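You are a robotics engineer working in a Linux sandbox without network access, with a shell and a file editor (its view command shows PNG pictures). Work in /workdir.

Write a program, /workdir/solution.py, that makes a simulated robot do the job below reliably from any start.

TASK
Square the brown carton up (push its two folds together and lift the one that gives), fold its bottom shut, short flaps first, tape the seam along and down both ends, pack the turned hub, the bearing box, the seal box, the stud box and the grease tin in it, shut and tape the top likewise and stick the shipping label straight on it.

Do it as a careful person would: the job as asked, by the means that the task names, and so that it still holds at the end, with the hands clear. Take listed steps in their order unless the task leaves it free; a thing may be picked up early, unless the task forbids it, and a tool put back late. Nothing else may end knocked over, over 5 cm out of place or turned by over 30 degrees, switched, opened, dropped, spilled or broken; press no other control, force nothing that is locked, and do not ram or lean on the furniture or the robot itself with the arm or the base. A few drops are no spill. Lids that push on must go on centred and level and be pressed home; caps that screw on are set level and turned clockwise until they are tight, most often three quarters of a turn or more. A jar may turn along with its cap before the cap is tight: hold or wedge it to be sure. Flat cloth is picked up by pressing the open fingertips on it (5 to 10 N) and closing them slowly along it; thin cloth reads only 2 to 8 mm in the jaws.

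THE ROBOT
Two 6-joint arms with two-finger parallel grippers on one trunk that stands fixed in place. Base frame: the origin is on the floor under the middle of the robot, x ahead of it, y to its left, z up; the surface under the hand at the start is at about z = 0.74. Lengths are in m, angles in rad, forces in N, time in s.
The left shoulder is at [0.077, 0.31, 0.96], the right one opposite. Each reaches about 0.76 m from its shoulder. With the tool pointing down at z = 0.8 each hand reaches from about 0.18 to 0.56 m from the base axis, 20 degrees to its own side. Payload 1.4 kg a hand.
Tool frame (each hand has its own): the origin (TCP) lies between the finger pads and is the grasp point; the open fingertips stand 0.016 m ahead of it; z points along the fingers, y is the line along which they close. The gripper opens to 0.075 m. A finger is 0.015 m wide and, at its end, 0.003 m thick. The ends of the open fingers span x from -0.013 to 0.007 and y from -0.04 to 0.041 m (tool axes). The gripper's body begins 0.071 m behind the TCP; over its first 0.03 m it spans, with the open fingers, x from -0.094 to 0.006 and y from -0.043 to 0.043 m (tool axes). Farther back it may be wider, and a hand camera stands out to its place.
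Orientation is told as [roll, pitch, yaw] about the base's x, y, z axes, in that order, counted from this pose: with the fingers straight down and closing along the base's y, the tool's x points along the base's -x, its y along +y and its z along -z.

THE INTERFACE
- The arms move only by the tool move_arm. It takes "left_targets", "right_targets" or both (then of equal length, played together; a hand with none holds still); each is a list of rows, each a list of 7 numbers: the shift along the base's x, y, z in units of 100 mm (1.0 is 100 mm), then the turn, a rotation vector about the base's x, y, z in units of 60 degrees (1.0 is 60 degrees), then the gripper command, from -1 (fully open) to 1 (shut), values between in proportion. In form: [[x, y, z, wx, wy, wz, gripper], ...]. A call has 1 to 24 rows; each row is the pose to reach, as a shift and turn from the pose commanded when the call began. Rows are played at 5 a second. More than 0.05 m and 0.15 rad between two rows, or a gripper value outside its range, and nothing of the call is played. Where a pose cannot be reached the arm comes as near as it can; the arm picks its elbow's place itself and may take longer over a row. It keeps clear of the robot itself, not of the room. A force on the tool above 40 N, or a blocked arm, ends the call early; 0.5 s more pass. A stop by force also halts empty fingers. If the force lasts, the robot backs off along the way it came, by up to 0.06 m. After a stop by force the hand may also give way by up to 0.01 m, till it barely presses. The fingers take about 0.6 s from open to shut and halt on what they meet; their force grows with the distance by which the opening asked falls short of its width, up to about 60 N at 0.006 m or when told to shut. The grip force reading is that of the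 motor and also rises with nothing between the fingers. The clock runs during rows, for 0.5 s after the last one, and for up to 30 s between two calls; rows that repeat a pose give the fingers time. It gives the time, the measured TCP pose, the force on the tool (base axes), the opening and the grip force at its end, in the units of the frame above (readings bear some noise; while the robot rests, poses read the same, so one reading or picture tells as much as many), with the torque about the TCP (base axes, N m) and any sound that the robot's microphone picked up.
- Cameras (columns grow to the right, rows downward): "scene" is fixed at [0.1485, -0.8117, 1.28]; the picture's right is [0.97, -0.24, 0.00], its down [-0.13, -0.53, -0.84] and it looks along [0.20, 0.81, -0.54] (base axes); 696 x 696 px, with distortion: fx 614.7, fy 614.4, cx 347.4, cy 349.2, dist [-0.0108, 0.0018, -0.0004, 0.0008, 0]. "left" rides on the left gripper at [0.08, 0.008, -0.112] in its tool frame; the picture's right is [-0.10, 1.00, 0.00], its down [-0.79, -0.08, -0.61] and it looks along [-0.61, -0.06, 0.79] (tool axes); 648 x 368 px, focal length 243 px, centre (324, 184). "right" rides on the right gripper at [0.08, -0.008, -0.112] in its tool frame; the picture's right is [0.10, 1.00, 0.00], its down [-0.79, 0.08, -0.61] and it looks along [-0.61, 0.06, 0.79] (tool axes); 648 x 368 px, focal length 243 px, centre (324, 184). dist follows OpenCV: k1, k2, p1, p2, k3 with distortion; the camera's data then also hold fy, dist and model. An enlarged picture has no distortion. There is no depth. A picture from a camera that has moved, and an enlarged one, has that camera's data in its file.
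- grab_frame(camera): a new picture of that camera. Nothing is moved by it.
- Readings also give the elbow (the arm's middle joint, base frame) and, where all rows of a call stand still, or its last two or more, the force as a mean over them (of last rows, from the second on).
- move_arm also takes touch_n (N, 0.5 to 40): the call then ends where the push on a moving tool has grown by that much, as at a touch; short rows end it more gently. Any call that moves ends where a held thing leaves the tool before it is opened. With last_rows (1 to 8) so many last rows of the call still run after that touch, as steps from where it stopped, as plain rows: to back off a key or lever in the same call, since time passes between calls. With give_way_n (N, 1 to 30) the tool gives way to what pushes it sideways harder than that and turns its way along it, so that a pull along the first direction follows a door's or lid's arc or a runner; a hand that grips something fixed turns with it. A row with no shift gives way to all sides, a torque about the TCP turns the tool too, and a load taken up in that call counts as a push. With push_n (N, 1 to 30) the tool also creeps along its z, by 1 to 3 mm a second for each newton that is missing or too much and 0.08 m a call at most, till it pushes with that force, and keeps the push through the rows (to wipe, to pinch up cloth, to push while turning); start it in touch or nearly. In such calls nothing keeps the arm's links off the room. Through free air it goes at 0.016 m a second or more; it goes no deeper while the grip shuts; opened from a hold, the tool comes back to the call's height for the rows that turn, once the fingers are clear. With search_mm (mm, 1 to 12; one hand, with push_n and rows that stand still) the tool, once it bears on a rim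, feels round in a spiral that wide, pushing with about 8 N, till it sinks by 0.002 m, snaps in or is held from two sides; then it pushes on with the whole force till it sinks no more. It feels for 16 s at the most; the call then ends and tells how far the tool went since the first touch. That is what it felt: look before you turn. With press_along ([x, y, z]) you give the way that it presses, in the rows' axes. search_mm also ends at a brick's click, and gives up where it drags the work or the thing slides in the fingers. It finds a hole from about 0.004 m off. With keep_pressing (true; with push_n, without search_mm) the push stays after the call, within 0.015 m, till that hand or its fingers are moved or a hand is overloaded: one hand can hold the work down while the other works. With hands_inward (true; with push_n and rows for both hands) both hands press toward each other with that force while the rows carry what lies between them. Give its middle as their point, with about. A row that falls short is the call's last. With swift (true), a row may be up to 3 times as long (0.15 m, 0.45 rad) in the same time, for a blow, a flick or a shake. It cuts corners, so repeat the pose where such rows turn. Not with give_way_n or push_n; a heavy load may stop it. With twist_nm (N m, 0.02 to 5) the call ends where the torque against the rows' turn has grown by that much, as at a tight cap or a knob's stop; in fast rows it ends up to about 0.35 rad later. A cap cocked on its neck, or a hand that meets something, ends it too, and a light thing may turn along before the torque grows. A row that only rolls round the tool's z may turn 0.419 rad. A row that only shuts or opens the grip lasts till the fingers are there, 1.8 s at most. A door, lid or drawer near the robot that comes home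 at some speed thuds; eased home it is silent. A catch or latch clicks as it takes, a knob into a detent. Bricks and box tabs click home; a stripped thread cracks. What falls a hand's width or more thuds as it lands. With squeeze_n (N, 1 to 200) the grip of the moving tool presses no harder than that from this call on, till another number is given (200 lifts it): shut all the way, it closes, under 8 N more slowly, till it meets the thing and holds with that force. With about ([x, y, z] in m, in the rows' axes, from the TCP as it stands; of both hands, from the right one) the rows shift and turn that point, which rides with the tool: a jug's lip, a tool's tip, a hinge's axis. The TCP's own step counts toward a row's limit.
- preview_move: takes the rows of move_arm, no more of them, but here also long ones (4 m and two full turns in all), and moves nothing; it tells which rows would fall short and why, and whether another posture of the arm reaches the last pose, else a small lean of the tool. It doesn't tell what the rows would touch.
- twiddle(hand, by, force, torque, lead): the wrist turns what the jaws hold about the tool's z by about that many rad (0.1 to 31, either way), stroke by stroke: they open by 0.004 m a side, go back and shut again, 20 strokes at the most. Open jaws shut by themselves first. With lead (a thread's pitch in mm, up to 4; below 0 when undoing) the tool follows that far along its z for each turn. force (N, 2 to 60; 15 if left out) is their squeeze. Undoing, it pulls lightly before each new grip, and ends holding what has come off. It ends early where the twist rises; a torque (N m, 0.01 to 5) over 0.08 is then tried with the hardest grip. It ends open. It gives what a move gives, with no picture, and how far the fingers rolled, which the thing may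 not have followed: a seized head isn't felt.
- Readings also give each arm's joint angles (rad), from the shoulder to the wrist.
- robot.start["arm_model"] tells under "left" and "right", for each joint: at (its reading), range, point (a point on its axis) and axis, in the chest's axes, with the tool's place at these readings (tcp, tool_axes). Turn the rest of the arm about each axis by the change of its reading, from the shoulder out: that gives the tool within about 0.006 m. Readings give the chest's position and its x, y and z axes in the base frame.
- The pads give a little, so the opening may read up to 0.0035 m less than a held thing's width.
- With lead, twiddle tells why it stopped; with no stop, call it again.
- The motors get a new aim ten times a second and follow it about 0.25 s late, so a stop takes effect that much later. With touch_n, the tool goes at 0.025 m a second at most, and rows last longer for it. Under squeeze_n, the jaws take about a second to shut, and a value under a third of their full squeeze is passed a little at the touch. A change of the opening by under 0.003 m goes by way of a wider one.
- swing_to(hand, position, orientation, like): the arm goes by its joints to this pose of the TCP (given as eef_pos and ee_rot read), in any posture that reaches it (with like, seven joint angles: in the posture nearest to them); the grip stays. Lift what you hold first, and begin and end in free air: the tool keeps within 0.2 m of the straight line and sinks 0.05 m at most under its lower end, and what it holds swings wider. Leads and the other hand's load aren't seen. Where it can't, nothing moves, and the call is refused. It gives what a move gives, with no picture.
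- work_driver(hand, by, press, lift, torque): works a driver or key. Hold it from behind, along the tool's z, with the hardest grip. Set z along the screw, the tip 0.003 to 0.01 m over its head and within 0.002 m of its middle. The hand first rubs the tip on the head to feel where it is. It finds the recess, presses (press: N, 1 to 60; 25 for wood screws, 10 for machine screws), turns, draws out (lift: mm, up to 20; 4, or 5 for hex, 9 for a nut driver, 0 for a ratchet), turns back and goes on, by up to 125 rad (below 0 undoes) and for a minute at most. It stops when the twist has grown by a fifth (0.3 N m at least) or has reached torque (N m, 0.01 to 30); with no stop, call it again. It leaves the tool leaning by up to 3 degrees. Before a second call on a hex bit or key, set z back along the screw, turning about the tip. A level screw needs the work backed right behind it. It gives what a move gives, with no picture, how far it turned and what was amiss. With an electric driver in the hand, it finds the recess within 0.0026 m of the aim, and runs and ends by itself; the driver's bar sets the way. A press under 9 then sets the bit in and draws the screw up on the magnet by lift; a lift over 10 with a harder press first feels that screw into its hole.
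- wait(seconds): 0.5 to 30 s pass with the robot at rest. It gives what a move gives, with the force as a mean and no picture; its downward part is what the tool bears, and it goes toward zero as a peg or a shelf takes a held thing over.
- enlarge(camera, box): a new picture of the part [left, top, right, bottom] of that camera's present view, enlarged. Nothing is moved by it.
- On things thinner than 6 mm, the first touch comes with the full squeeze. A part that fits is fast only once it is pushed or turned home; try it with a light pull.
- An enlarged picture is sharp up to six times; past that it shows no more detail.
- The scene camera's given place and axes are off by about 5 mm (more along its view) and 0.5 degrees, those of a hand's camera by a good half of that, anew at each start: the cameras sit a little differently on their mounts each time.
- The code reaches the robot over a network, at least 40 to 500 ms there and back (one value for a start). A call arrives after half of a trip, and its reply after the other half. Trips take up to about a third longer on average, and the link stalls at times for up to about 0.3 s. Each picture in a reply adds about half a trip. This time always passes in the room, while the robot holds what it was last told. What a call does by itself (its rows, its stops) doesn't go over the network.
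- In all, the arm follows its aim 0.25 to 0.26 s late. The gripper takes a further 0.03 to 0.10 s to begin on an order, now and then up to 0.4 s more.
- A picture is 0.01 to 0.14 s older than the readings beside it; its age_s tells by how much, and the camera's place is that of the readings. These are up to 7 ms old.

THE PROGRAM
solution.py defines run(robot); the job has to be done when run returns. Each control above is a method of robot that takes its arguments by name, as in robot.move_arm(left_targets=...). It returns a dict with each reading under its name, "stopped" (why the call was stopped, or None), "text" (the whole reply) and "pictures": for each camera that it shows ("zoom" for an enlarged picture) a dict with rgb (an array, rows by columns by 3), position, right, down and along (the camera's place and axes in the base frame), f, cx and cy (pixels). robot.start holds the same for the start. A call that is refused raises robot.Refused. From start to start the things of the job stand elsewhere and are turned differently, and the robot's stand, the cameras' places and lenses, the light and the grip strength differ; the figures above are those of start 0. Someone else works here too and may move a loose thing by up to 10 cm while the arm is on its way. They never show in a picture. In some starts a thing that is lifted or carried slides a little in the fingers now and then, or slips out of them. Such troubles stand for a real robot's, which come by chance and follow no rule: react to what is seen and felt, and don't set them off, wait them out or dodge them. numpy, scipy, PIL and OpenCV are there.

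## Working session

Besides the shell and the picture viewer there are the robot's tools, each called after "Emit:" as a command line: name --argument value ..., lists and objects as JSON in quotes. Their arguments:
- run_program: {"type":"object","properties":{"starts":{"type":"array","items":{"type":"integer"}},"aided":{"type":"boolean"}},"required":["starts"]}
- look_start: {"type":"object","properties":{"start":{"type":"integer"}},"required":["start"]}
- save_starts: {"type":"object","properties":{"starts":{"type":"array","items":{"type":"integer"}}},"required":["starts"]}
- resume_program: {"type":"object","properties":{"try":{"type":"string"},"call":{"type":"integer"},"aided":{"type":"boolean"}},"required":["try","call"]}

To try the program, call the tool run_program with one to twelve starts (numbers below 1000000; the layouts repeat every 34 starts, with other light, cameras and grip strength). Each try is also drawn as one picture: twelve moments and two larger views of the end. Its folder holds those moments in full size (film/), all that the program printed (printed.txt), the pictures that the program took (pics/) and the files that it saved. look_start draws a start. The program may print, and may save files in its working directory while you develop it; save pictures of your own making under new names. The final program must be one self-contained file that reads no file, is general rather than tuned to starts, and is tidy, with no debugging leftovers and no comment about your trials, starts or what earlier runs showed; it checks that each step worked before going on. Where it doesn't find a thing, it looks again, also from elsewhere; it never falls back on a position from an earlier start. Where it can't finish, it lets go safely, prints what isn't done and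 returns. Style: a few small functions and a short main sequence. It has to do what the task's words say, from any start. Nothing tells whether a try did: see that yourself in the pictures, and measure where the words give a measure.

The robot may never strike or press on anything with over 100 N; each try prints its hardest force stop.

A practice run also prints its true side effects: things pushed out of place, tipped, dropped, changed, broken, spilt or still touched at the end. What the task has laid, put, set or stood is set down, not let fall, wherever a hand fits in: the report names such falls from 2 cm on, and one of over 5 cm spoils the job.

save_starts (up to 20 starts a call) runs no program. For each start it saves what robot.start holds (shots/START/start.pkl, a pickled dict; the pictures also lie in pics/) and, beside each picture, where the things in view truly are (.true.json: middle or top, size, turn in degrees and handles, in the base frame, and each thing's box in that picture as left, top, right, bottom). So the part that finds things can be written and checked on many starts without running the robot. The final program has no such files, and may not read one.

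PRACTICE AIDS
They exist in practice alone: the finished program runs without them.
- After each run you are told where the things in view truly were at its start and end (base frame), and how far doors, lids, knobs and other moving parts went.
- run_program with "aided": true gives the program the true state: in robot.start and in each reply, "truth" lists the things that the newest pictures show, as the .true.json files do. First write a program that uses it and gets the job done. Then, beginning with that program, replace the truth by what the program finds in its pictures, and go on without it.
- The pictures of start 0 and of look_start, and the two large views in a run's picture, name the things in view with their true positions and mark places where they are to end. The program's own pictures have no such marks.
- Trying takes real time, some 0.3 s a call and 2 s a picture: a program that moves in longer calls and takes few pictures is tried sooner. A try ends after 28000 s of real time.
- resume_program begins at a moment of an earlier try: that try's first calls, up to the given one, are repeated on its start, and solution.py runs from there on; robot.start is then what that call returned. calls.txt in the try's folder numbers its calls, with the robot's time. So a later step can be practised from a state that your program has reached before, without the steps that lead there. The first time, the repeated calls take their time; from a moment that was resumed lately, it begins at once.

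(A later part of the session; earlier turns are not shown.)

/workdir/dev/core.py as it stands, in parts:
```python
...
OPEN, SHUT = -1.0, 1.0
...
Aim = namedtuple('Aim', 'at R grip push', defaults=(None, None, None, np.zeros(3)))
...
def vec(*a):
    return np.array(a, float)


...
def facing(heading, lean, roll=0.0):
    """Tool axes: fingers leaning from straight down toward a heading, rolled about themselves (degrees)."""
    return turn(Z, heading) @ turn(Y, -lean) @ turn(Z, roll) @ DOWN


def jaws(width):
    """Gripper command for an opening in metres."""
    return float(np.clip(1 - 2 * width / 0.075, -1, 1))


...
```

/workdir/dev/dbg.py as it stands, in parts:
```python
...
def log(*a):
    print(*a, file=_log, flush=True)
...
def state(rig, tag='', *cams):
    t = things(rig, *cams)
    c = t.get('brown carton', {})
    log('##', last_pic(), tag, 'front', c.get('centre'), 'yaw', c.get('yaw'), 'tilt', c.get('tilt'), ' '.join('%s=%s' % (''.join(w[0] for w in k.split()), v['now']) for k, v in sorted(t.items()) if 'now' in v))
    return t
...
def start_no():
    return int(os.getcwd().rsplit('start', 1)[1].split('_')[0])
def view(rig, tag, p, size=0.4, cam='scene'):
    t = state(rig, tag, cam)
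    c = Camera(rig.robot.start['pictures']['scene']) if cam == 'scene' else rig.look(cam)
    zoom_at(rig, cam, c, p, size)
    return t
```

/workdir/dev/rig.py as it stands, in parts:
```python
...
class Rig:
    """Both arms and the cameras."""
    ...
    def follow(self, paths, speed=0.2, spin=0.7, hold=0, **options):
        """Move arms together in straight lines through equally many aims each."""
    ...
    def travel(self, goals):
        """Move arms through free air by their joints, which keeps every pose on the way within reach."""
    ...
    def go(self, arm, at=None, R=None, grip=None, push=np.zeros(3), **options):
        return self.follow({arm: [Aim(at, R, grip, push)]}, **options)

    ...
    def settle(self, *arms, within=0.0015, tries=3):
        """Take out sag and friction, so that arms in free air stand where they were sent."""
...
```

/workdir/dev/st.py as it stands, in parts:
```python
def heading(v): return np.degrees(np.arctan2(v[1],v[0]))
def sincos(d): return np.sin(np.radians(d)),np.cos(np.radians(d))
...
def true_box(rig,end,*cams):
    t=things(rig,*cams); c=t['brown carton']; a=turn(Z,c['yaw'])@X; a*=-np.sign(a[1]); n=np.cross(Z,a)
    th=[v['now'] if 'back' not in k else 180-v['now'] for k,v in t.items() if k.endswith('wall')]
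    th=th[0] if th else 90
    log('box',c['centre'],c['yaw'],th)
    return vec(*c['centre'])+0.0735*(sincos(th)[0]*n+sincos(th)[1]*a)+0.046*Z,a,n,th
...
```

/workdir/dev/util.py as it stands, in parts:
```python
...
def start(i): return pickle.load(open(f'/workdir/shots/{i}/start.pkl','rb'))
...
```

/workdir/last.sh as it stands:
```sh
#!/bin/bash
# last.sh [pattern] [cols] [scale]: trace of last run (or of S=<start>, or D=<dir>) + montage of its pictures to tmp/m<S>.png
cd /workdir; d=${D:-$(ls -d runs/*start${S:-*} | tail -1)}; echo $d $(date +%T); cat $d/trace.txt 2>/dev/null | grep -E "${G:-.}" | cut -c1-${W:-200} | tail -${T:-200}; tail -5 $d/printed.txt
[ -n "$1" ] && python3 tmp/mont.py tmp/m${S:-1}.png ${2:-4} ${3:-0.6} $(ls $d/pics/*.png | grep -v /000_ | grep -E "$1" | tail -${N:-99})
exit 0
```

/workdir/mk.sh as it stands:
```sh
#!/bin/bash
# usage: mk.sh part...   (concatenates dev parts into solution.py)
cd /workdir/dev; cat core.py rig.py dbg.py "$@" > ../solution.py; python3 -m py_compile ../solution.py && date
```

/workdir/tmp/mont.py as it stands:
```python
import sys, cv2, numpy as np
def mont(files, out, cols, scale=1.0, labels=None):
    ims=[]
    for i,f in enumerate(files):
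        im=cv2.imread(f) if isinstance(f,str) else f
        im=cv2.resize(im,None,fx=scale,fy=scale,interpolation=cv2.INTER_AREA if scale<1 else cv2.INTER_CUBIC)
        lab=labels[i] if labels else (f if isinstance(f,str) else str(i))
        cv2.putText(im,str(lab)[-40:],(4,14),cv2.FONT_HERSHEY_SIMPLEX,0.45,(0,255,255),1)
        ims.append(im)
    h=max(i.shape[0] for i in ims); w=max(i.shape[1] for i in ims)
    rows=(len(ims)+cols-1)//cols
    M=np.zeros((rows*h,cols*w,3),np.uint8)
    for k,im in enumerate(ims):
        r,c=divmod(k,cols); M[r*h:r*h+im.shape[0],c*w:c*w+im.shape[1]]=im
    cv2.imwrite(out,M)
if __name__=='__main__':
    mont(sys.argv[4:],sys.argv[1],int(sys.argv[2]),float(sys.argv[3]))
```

```bash
cd /workdir; S=7 W=140 ./last.sh zoom 4 0.4 | sed -n '22,62p' | grep -v "^L t[0-9]* at.*e -\?[0-3],-\?[0-3],-\?[0-3] " ;  S=41 N=8 W=140 ./last.sh zoom 4 0.5 | sed -n '22,75p' | grep -v "^[LR] t[0-9]* at.*e -\?[0-3],-\?[0-3],-\?[0-3] "
```

```text
R t26 at 429,-304,873 e 0,1,-3 d 0,0,0 F 3,-2,-1 w0.2 
## 024 60 front [0.462, -0.126, 0.742] yaw -93.0 tilt 0 bbf=0.0 btf=0.0 bw=120.2 fbf=-0.2 lbf=0.0 rbf=-0.0 rtf=-0.0 rw=59.8
R t30 at 439,-121,852 e 1,6,17 d 3,0,0 F 0,-4,5 w0.2 
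## 026 140 front [0.462, -0.126, 0.742] yaw -93.0 tilt 0 bbf=-0.9 btf=0.0 bw=45.0 fbf=-0.8 ftf=0.3 rbf=-0.0 rtf=-0.0 rw=135.0
R t42 at 426,-303,877 e -2,3,-1 d 0,0,0 F -2,1,0 w0.2 
R t44 at 427,-329,919 e 0,2,-2 d 0,0,0 F -3,1,-2 w0.2 
## 032 squared front [0.463, -0.125, 0.742] yaw -93.0 tilt 0 bbf=-0.9 bw=112.7 fbf=-0.1 lbf=1.4 lw=67.3 rbf=-0.0 rtf=-0.0 rw=67.3
R t50 at 361,-449,949 e 1,1,-1 d 0,0,0 F 1,-1,1 w0.2 
L t52 at 360,-113,893 e -1,1,4 d -1,0,0 F -2,1,0 w50.1 
L t54 at 422,-116,950 e -3,2,-7 d 0,1,0 F 0,0,-1 w24.8 
## 043 pinch front [0.482, -0.131, 0.772] yaw -96.0 tilt 15 bbf=-5.9 btf=0.0 bw=108.7 fbf=0.3 lbf=1.3 lw=71.3 rbf=-0.0 rw=71.3
## 047 hanging front [0.297, -0.159, 0.852] yaw -95.0 tilt 60 bbf=-2.0 btf=0.0 bw=101.6 fbf=0.3 lbf=1.3 lw=78.4 rbf=-0.0 rw=78.4
L t64 at 505,-152,976 e 1,-3,12 d -1,-1,0 F -1,2,0 w39.5 
## 050 standing front [0.354, -0.162, 0.861] yaw -94.0 tilt 90 bbf=0.4 btf=0.0 bw=102.6 fbf=0.3 lbf=1.2 lw=77.4 rbf=-0.0 rw=77.4
L t66 at 505,-154,1027 e 0,-5,13 d -2,-1,0 F 2,-2,0 w39.5 
box [0.354, -0.162, 0.861] -94.0 77.4
L t69 at 448,-45,1015 e 13,-12,2 d -2,-3,0 F 1,-1,0 w0.0 
R t69 at 422,-357,962 e -1,-3,-1 d 0,0,-1 F -3,1,-1 w0.2 
L t70 at 431,-50,933 e -3,2,-13 d 1,1,0 F 6,-3,1 w0.0 
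R t70 at 423,-317,944 e -1,-3,-2 d 0,0,0 F 2,-1,2 w0.2 
L t70 at 436,-55,958 e 3,-2,12 d -1,-1,0 F 3,-2,1 w0.0 
R t70 at 422,-314,944 e -1,0,-2 d 0,1,0 F -1,0,-1 w0.2 
L t71 at 434,-53,952 e 0,-1,6 d 0,-1,0 F 0,0,0 w0.0 
R t71 at 424,-315,948 e 1,-1,1 d 0,0,0 F 3,-2,1 w0.2 
L t72 at 432,-52,943 e -2,1,-4 d 1,1,0 F 0,1,-1 w0.0 
R t72 at 424,-313,947 e 0,1,1 d 0,0,0 F -1,0,0 w0.2 
L t74 at 433,-87,950 e 3,15,4 d 2,0,1 F -3,6,1 w0.0 
R t74 at 427,-276,946 e 0,-12,0 d -2,0,-1 F -2,-4,0 w0.2 
## 061 short 30 front [0.376, -0.165, 0.861] yaw -84.0 tilt 90 bbf=-0.9 bw=108.8 fbf=-1.5 lbf=12.1 ltf=1.0 lw=71.2 rbf=10.1 rw=71.2
L t76 at 437,-108,928 e 8,16,7 d 1,0,1 F 4,2,5 w0.0 
R t76 at 443,-257,929 e 14,-14,9 d -2,-3,-2 F 1,-6,5 w0.2 
## 063 short 70 front [0.395, -0.154, 0.861] yaw -68.0 tilt 90 bbf=-6.8 bw=144.4 fbf=-7.9 lbf=11.2 ltf=1.0 lw=35.6 rbf=9.9 rw=35.6
L t78 at 444,-113,882 e 14,-10,22 d -3,-2,1 F 5,-1,5 w0.0 
R t31 at 425,-306,872 e 0,0,-4 d 0,0,0 F 1,-4,0 w0.0 
## 025 60 front [0.464, -0.127, 0.742] yaw -94.0 tilt 0 bbf=0.0 bw=121.0 fbf=-0.1 lbf=0.3 lw=59.0 rbf=-0.0 rtf=-0.0 rw=59.0
R t36 at 437,-123,852 e 0,6,17 d 3,0,0 F 1,-5,6 w0.0 
## 027 140 front [0.464, -0.126, 0.742] yaw -94.0 tilt 0 bbf=-0.8 btf=0.0 bw=45.0 fbf=-0.1 ftf=0.2 rbf=-0.0 rtf=-0.0 rw=135.0
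## 033 squared front [0.464, -0.126, 0.742] yaw -94.0 tilt 0 bbf=-0.8 bw=88.4 fbf=-0.1 lbf=1.4 lw=91.6 rbf=-0.0 rtf=-0.0 rw=91.6
L t62 at 360,-114,894 e -1,0,5 d -1,0,0 F -2,1,1 w50.4 
L t64 at 424,-118,952 e -2,0,-4 d 0,1,0 F -2,1,-2 w25.3 
L t69 at 427,-119,961 e 1,-1,5 d -1,-1,0 F 0,-1,0 w2.4 
## 047 pinch front [0.475, -0.118, 0.773] yaw -98.0 tilt 15 bbf=-4.4 btf=0.0 bw=93.7 fbf=0.8 lbf=1.3 lw=86.3 rbf=-0.0 rw=86.3
## 054 hanging front [0.292, -0.123, 0.86] yaw -97.0 tilt 61 bbf=-1.5 btf=0.0 bw=93.7 fbf=0.8 lbf=1.3 lw=86.3 rbf=-0.0 rw=86.3
L t81 at 506,-153,972 e 1,-3,8 d -1,0,0 F 0,0,0 w39.4 
## 058 standing front [0.348, -0.127, 0.861] yaw -96.0 tilt 90 bbf=0.4 btf=0.1 bw=94.5 fbf=0.8 lbf=1.3 lw=85.5 rbf=-0.0 rw=85.5
L t84 at 506,-152,1022 e 2,-2,8 d -1,0,0 F -5,3,-2 w39.4 
box [0.348, -0.127, 0.861] -96.0 85.5
L t88 at 435,-8,943 e 1,2,-4 d 0,1,0 F -1,1,-1 w0.1 
L t92 at 436,-44,953 e 7,16,7 d 2,-1,2 F -1,5,1 w0.1 
R t92 at 418,-239,944 e -2,-17,-2 d -3,1,-2 F 1,-5,0 w0.0 
## 067 short 30 front [0.35, -0.124, 0.861] yaw -95.0 tilt 90 bbf=0.6 bw=94.5 fbf=0.8 lbf=11.7 lw=85.5 rbf=12.1 rtf=-0.0 rw=85.5
L t94 at 441,-44,930 e 15,37,10 d 5,-2,4 F 4,5,5 w0.1 
R t94 at 422,-239,923 e 0,-39,3 d -7,0,-4 F -1,-10,4 w0.0 
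## 069 short 70 front [0.351, -0.123, 0.861] yaw -94.0 tilt 90 bbf=0.6 bw=95.7 fbf=0.8 lbf=18.7 lw=84.3 rbf=20.2 rtf=-0.0 rw=84.3
L t97 at 464,-39,903 e 36,21,43 d 0,-7,5 F 2,8,11 w0.1 
R t97 at 447,-249,896 e 27,-27,36 d -4,-7,-4 F -3,-8,16 w0.0 
## 072 short 150 front [0.371, -0.125, 0.86] yaw -94.0 tilt 90 bbf=0.2 bw=95.8 lbf=19.2 ltf=0.2 lw=84.2 rbf=18.6 rtf=-0.0 rw=84.2
L t107 at 430,-34,936 e 1,26,-10 d 6,1,3 F 2,3,0 w0.1 
R t107 at 419,-246,937 e -1,-24,-9 d -5,1,-2 F 0,-4,-1 w0.0 
## 077 short free front [0.344, -0.125, 0.894] yaw -90.0 tilt 90 bbf=-0.2 fbf=-1.2 lbf=23.1 ltf=0.2 lw=81.0 rbf=17.7 rtf=-0.0 rw=81.0
box [0.344, -0.125, 0.894] -90.0 81.0
L t113 at 312,-121,992 e -1,0,4 d 0,0,0 F -2,3,-1 w0.1 
## 085 long 0 front [0.349, -0.134, 0.861] yaw -88.0 tilt 90 bbf=-0.2 bw=97.8 fbf=-1.1 ftf=1.3 lbf=9.1 lw=82.2 rbf=8.8 rw=82.2
```

View /workdir/tmp/m41.png

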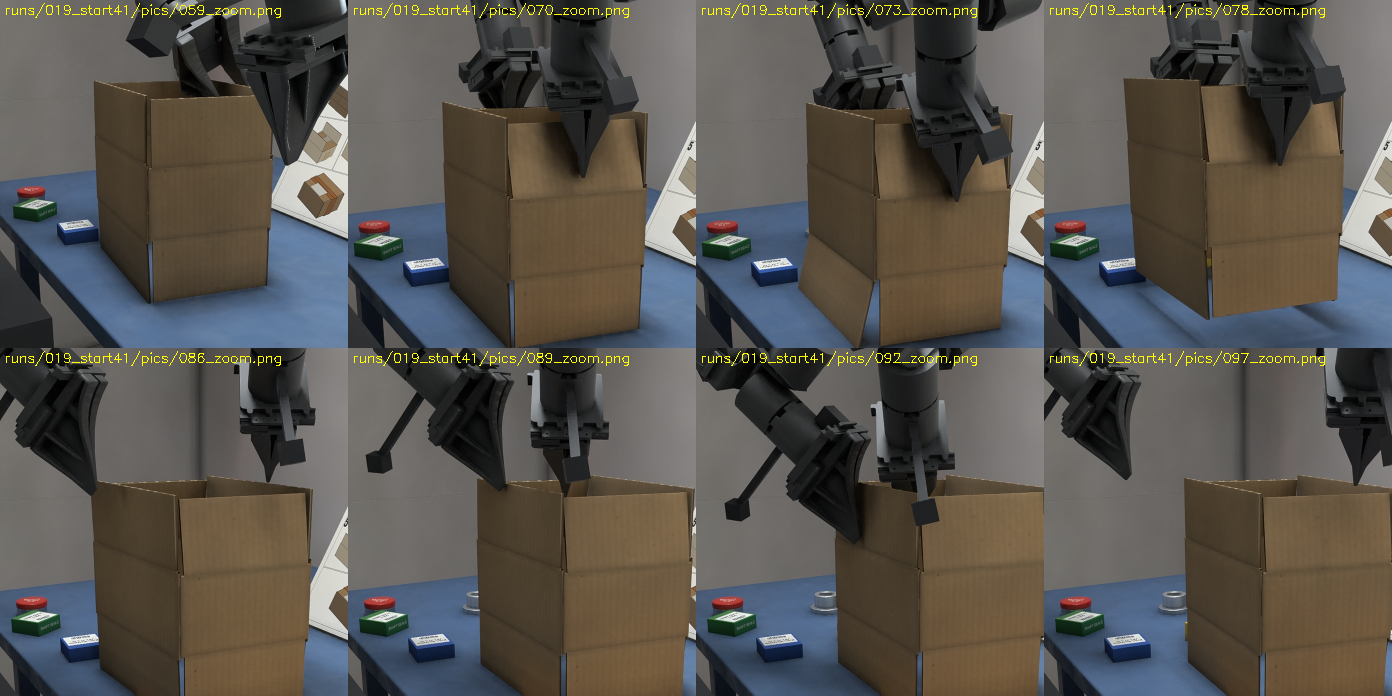

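```bash
cd /workdir
sed -n 46,56p runs/019_start7/calls.txt | cut -c1-100; sed -n 54,62p runs/019_start41/calls.txt | cut -c1-100
cat >> dev/dbg.py <<'E'
def resumed(robot):
    s=robot.start
    if 'arm_model' not in s or 'scene' not in s.get('pictures',{}):
        s0=pickle.load(open('/workdir/shots/%d/start.pkl'%(start_no()%34),'rb')) if os.path.exists('/workdir/shots') else None
        log('keys',list(s))
        if 'left_eef_pos' not in s: s.update({k:v for k,v in robot.wait(seconds=0.5).items() if k!='pictures'})
        if 'arm_model' not in s: s['arm_model']=s0['arm_model']
        s['pictures']=robot.grab_frame(camera='scene')['pictures']
    return Rig(robot)
E
cat > dev/e.py <<'E'
def run(robot):
    rig=resumed(robot); L,R=rig.left,rig.right
    c,a,n,th=true_box(rig,'bottom'); d=heading(a); rim=c-0.004*Z
    def arc(out,deg,r,side,Rm,f=1): 
        s,co=sincos(deg); F=f*min(.15+.004*max(deg,0),.35)/r*(deg>=0)
        return Aim(rim+side+.107*out+r*(co*Z-s*out),Rm,None,F*(-co*out-s*Z))
    lean=lambda x: np.clip(65-.5*x,30,65)
    if start_no()==41:
        pl=lambda x,f=1: arc(-a,x,.06,-.008*n,facing(d+5,lean(x)),f); pr=lambda x,f=1: arc(a,x,.06,.008*n,facing(d+170,lean(x)),f)
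        rig.travel({L:Aim(rim-.15*a+.11*Z,facing(d+5,55),SHUT),R:Aim(rim+.17*a+.06*Z,facing(d+170,65),SHUT)})
        rig.follow({L:[pl(-20)],R:[pr(-20)]}); rig.settle(L,R)
        for x in (0,15,30,45,60,90,115,140):
            rig.follow({L:[pl(x)],R:[pr(x)]},speed=.05,spin=.3); state(rig,str(x))
        view(rig,'',c,.4); robot.wait(seconds=5)
        rig.follow({L:[pl(x,0) for x in (120,90,60,30)],R:[pr(x,0) for x in (120,90,60,30)]},speed=.05); view(rig,'free',c,.4)
    else:
        near=c-0.0735*(sincos(th)[0]*n+sincos(th)[1]*a); rim=near+.0735*n-.004*Z; g=near-0.045*a+0.04*Z
        pr=lambda x,f=1: arc(a,x,.06,-np.interp(x,(40,90),(.045,0))*n,facing(d+175,lean(x)),f)
        rig.travel({L:Aim(g+0.07*Z-.02*a,facing(d,55),jaws(.05)),R:Aim(rim+.18*a+.06*Z,facing(d+175,65),SHUT)}); rig.settle(L,R)
        rig.go(L,g,speed=.08); rig.go(L,grip=SHUT,hold=3); rig.follow({R:[pr(-25)]}); rig.settle(R); state(rig,'held')
        for x in (0,15,30,45,60,90,115,140):
            p=pr(x); rig.follow({L:[Aim(push=-p.push*vec(1,1,0))],R:[p]},speed=.05,spin=.3); state(rig,str(x))
        view(rig,'',c,.4); robot.wait(seconds=5)
        rig.follow({L:[Aim()]*4,R:[pr(x,0) for x in (120,90,60,30)]},speed=.05); view(rig,'free',c,.4)
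E
./mk.sh st.py e.py
```

```text
46 68.7 s move_arm
47 69.7 s move_arm
48 70.5 s move_arm
49 71.4 s move_arm
50 72.2 s move_arm
51 74.0 s move_arm
52 74.0 s grab_frame
53 75.5 s move_arm
54 75.5 s grab_frame
55 75.7 s enlarge
56 77.9 s move_arm
54 91.6 s move_arm
55 91.9 s grab_frame
56 93.7 s move_arm
57 94.0 s grab_frame
58 94.5 s enlarge
59 97.1 s move_arm
60 97.4 s grab_frame
61 97.9 s enlarge
62 103.9 s wait
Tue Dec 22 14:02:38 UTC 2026
```

```bash
cd /workdir; sed -n 42,46p runs/019_start7/calls.txt | cut -c1-100; sed -n 47,52p runs/019_start41/calls.txt | cut -c1-100; head -3 runs/019_start7/calls.txt
```

```text
42 64.5 s grab_frame
43 64.6 s enlarge
44 65.8 s move_arm
45 65.9 s grab_frame
46 68.7 s move_arm
47 81.3 s grab_frame
48 81.8 s enlarge
49 83.5 s move_arm
50 83.9 s grab_frame
51 87.2 s move_arm
52 88.5 s move_arm
1 0.1 s grab_frame
2 4.7 s move_arm
3 6.1 s move_arm
```

Emit:
resume_program --try "019_start41" --call 50 --aided true

```text
start 41: the program ran to its end; ended at 121 s after 28 calls; force stops 0; side effects: none; picture: runs/020_start41/film.png
truly, at the start (base frame, m): brown carton middle [0.45, -0.125, 0.742], turned -90.0 degrees; turned hub middle [0.49, 0.199, 0.755], turned 74.0 degrees; brown carton inside top [0.41, -0.125, 0.818], turned -90.0 degrees; bearing box middle [0.346, 0.024, 0.75], turned 169.0 degrees; seal box middle [0.321, 0.172, 0.751], turned 34.0 degrees; stud box middle [0.478, 0.04, 0.754], turned -144.0 degrees; grease tin middle [0.338, 0.253, 0.753], turned -25.0 degrees; shipping label middle [0.568, 0.11, 0.815], turned -90.0 degrees; brown carton left bottom flap middle [0.37, -0.095, 0.748], turned to 0.0 degrees (shut 90.0, open 0.0); brown carton front bottom flap middle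 [0.366, -0.125, 0.742], turned to 0.0 degrees (shut 90.0, open 0.0); brown carton back bottom flap middle [0.366, -0.275, 0.751], turned to 0.0 degrees (shut 90.0, open 0.0); brown carton left wall middle [0.45, -0.095, 0.748], turned to 2.0 degrees (shut 90.0, open 0.0); brown carton right bottom flap middle [0.37, -0.305, 0.744], turned to -0.0 degrees (shut 90.0, open 0.0); brown carton back wall middle [0.45, -0.275, 0.751], turned to 178.0 degrees (shut 90.0, open 0.0); brown carton right wall middle [0.45, -0.305, 0.744], turned to 2.0 degrees (shut 90.0, open 0.0); brown carton left top flap middle [0.53, -0.095, 0.748], turned to 0.0 degrees (shut 90.0, open 0.0)
truly, at the end (base frame, m): brown carton middle [0.352, -0.125, 0.861], turned -98.0 degrees; turned hub middle [0.49, 0.199, 0.755], turned 74.0 degrees; brown carton inside top [0.428, -0.136, 0.901], turned -98.0 degrees; bearing box middle [0.345, 0.031, 0.75], turned 174.0 degrees; seal box middle [0.321, 0.172, 0.751], turned 34.0 degrees; stud box middle [0.479, 0.045, 0.754], turned -147.0 degrees; grease tin middle [0.338, 0.253, 0.753], turned -25.0 degrees; shipping label middle [0.568, 0.11, 0.815], turned -90.0 degrees; brown carton left bottom flap middle [0.436, -0.071, 0.9], turned to 94.4 degrees (shut 90.0, open 0.0); brown carton right bottom flap middle [0.419, -0.208, 0.901], turned to 93.6 degrees (shut 90.0, open 0.0); brown carton left wall middle [0.444, -0.034, 0.861], turned to 87.4 degrees (shut 90.0, open 0.0); brown carton right wall middle [0.412, -0.245, 0.861], turned to 87.4 degrees (shut 90.0, open 0.0); brown carton front bottom flap middle [0.351, -0.125, 0.945], turned to -1.4 degrees (shut 90.0, open 0.0); brown carton back bottom flap middle [0.504, -0.154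, 0.945], turned to -1.4 degrees (shut 90.0, open 0.0); brown carton back wall middle [0.503, -0.154, 0.861], turned to 92.6 degrees (shut 90.0, open 0.0); brown carton left top flap middle [0.444, -0.034, 0.782], turned to 0.2 degrees (shut 90.0, open 0.0)
truly, parts that move: brown carton left bottom flap turns from 90 (shut) to 0 (open) degrees: 0 at the start, 0 to 150.8 on the way, 94.4 at the end; brown carton front bottom flap turns from 90 (shut) to 0 (open) degrees: 0 at the start, -1.5 to 0.8 on the way, -1.4 at the end; brown carton back bottom flap turns from 90 (shut) to 0 (open) degrees: 0 at the start, -4.4 to 0.4 on the way, -1.4 at the end; brown carton left wall turns from 90 (shut) to 0 (open) degrees: 2 at the start, 2 to 91.6 on the way, 87.4 at the end; brown carton right bottom flap turns from 90 (shut) to 0 (open) degrees: -0 at the start, -0 to 150.3 on the way, 93.6 at the end; brown carton back wall turns from 90 (shut) to 0 (open) degrees: 178 at the start, 45 to 178 on the way, 92.6 at the end; brown carton right wall turns from 90 (shut) to 0 (open) degrees: 2 at the start, 2 to 135 on the way, 87.4 at the end; brown carton left top flap turns from 90 (shut) to 0 (open) degrees: 0 at the start, 0 to 0.2 on the way, 0.2 at the end
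```

Emit:
resume_program --try "019_start7" --call 45 --aided true

```text
start 7: the program ran to its end; ended at 99 s after 31 calls; force stops 0; side effects: kit carton front bottom is still touched; picture: runs/021_start7/film.png
truly, at the start (base frame, m): brown carton middle [0.45, -0.125, 0.742], turned -90.0 degrees; turned hub middle [0.49, 0.199, 0.755], turned 74.0 degrees; brown carton inside top [0.41, -0.125, 0.818], turned -90.0 degrees; bearing box middle [0.346, 0.024, 0.75], turned 169.0 degrees; seal box middle [0.321, 0.172, 0.751], turned 34.0 degrees; stud box middle [0.478, 0.04, 0.754], turned -144.0 degrees; grease tin middle [0.338, 0.253, 0.753], turned -25.0 degrees; shipping label middle [0.568, 0.11, 0.815], turned -90.0 degrees; brown carton left bottom flap middle [0.37, -0.095, 0.748], turned to 0.0 degrees (shut 90.0, open 0.0); brown carton front bottom flap middle [0.366, -0.125, 0.742], turned to 0.0 degrees (shut 90.0, open 0.0); brown carton left wall middle [0.45, -0.095, 0.748], turned to 2.0 degrees (shut 90.0, open 0.0); brown carton back bottom flap middle [0.366, -0.275, 0.751], turned to 0.0 degrees (shut 90.0, open 0.0); brown carton right bottom flap middle [0.37, -0.305, 0.744], turned to -0.0 degrees (shut 90.0, open 0.0); brown carton back wall middle [0.45, -0.275, 0.751], turned to 178.0 degrees (shut 90.0, open 0.0); brown carton left top flap middle [0.53, -0.095, 0.748], turned to 0.0 degrees (shut 90.0, open 0.0); brown carton front top flap middle [0.534, -0.125, 0.742], turned to 0.0 degrees (shut 90.0, open 0.0)
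truly, at the end (base frame, m): brown carton middle [0.364, -0.16, 0.861], turned -95.0 degrees; turned hub middle [0.49, 0.199, 0.755], turned 74.0 degrees; brown carton inside top [0.441, -0.167, 0.901], turned -95.0 degrees; bearing box middle [0.345, 0.03, 0.75], turned 173.0 degrees; seal box middle [0.321, 0.172, 0.751], turned 34.0 degrees; stud box middle [0.479, 0.046, 0.754], turned -147.0 degrees; grease tin middle [0.338, 0.253, 0.753], turned -25.0 degrees; shipping label middle [0.568, 0.11, 0.815], turned -90.0 degrees; brown carton front bottom flap middle [0.363, -0.16, 0.945], turned to -1.6 degrees (shut 90.0, open 0.0); brown carton right bottom flap middle [0.436, -0.239, 0.909], turned to 81.3 degrees (shut 90.0, open 0.0); brown carton left bottom flap middle [0.45, -0.063, 0.942], turned to -0.0 degrees (shut 90.0, open 0.0); brown carton right wall middle [0.431, -0.276, 0.862], turned to 87.5 degrees (shut 90.0, open 0.0); brown carton left wall middle [0.45, -0.063, 0.862], turned to 87.5 degrees (shut 90.0, open 0.0); brown carton back bottom flap middle [0.516, -0.179, 0.946], turned to 0.4 degrees (shut 90.0, open 0.0); brown carton back wall middle [0.517, -0.18, 0.862], turned to 92.5 degrees (shut 90.0, open 0.0); brown carton front top flap middle [0.366, -0.16, 0.778], turned to 2.6 degrees (shut 90.0, open 0.0)
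truly, parts that move: brown carton left bottom flap turns from 90 (shut) to 0 (open) degrees: 0 at the start, 0 to 1.4 on the way, -0 at the end; brown carton front bottom flap turns from 90 (shut) to 0 (open) degrees: 0 at the start, -3.6 to 0.3 on the way, -1.6 at the end; brown carton left wall turns from 90 (shut) to 0 (open) degrees: 2 at the start, 2 to 103.1 on the way, 87.5 at the end; brown carton back bottom flap turns from 90 (shut) to 0 (open) degrees: 0 at the start, -5.9 to 0.4 on the way, 0.4 at the end; brown carton right bottom flap turns from 90 (shut) to 0 (open) degrees: -0 at the start, -0 to 136.8 on the way, 81.3 at the end; brown carton back wall turns from 90 (shut) to 0 (open) degrees: 178 at the start, 45 to 178 on the way, 92.5 at the end; brown carton left top flap turns from 90 (shut) to 0 (open) degrees: 0 at the start, 0 to 1.3 on the way, 1 at the end; brown carton front top flap turns from 90 (shut) to 0 (open) degrees: 0 at the start, -3.9 to 2.6 on the way, 2.6 at the end
```

```bash
cd /workdir && ls && wc -l dev/*.py
```

```text
__pycache__
dev
last.sh
mk.sh
pics
runs
shots
solution.py
start0
tmp
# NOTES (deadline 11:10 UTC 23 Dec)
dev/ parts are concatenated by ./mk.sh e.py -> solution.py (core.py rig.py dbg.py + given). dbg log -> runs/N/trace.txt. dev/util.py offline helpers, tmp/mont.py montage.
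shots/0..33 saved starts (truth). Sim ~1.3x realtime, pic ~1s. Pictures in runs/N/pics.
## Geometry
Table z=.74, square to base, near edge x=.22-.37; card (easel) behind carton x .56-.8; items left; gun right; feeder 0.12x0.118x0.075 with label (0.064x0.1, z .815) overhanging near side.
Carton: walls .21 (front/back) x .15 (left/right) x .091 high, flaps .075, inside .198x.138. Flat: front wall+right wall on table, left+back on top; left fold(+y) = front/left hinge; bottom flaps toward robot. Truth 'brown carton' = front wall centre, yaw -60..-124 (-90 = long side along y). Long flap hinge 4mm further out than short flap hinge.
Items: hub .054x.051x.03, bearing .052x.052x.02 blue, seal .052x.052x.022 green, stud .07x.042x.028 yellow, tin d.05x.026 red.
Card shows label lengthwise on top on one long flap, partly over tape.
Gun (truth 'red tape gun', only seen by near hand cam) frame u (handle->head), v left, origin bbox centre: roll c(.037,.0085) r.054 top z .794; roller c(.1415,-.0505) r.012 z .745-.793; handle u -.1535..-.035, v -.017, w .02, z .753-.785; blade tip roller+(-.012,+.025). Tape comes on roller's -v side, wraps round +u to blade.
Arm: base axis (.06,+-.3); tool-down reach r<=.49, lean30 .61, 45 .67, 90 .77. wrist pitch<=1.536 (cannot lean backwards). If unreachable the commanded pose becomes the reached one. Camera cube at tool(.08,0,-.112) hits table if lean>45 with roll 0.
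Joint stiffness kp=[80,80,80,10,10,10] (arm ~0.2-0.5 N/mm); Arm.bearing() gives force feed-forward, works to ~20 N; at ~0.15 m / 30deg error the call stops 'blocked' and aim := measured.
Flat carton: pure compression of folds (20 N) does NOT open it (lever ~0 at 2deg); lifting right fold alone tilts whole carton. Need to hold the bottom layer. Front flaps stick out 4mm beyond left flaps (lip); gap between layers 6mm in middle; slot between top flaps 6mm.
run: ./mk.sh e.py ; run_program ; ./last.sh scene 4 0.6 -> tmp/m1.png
SQUARING WORKS (runs/012_start7): left shut tip facing(0,30,-90) 7mm over table, advance against flap edge, press 10 N on front-flap lip (z after press ~= table reading if on lip, +8mm if on top); right shut tip facing(45,20) pushes fold 3-4 N and lifts by friction on arc r=.15.
Gun weighs ~4.2 N (sags arm 40 mm), grip at u=-.055 w21.7 holds. start_no() in dbg lets one run_program call run several variants (start+34k = same layout).
  165 dev/core.py
   51 dev/dbg.py
   24 dev/e.py
   32 dev/exp1.py
   19 dev/ik.py
  112 dev/rig.py
   74 dev/st.py
   18 dev/util.py
  495 total
```

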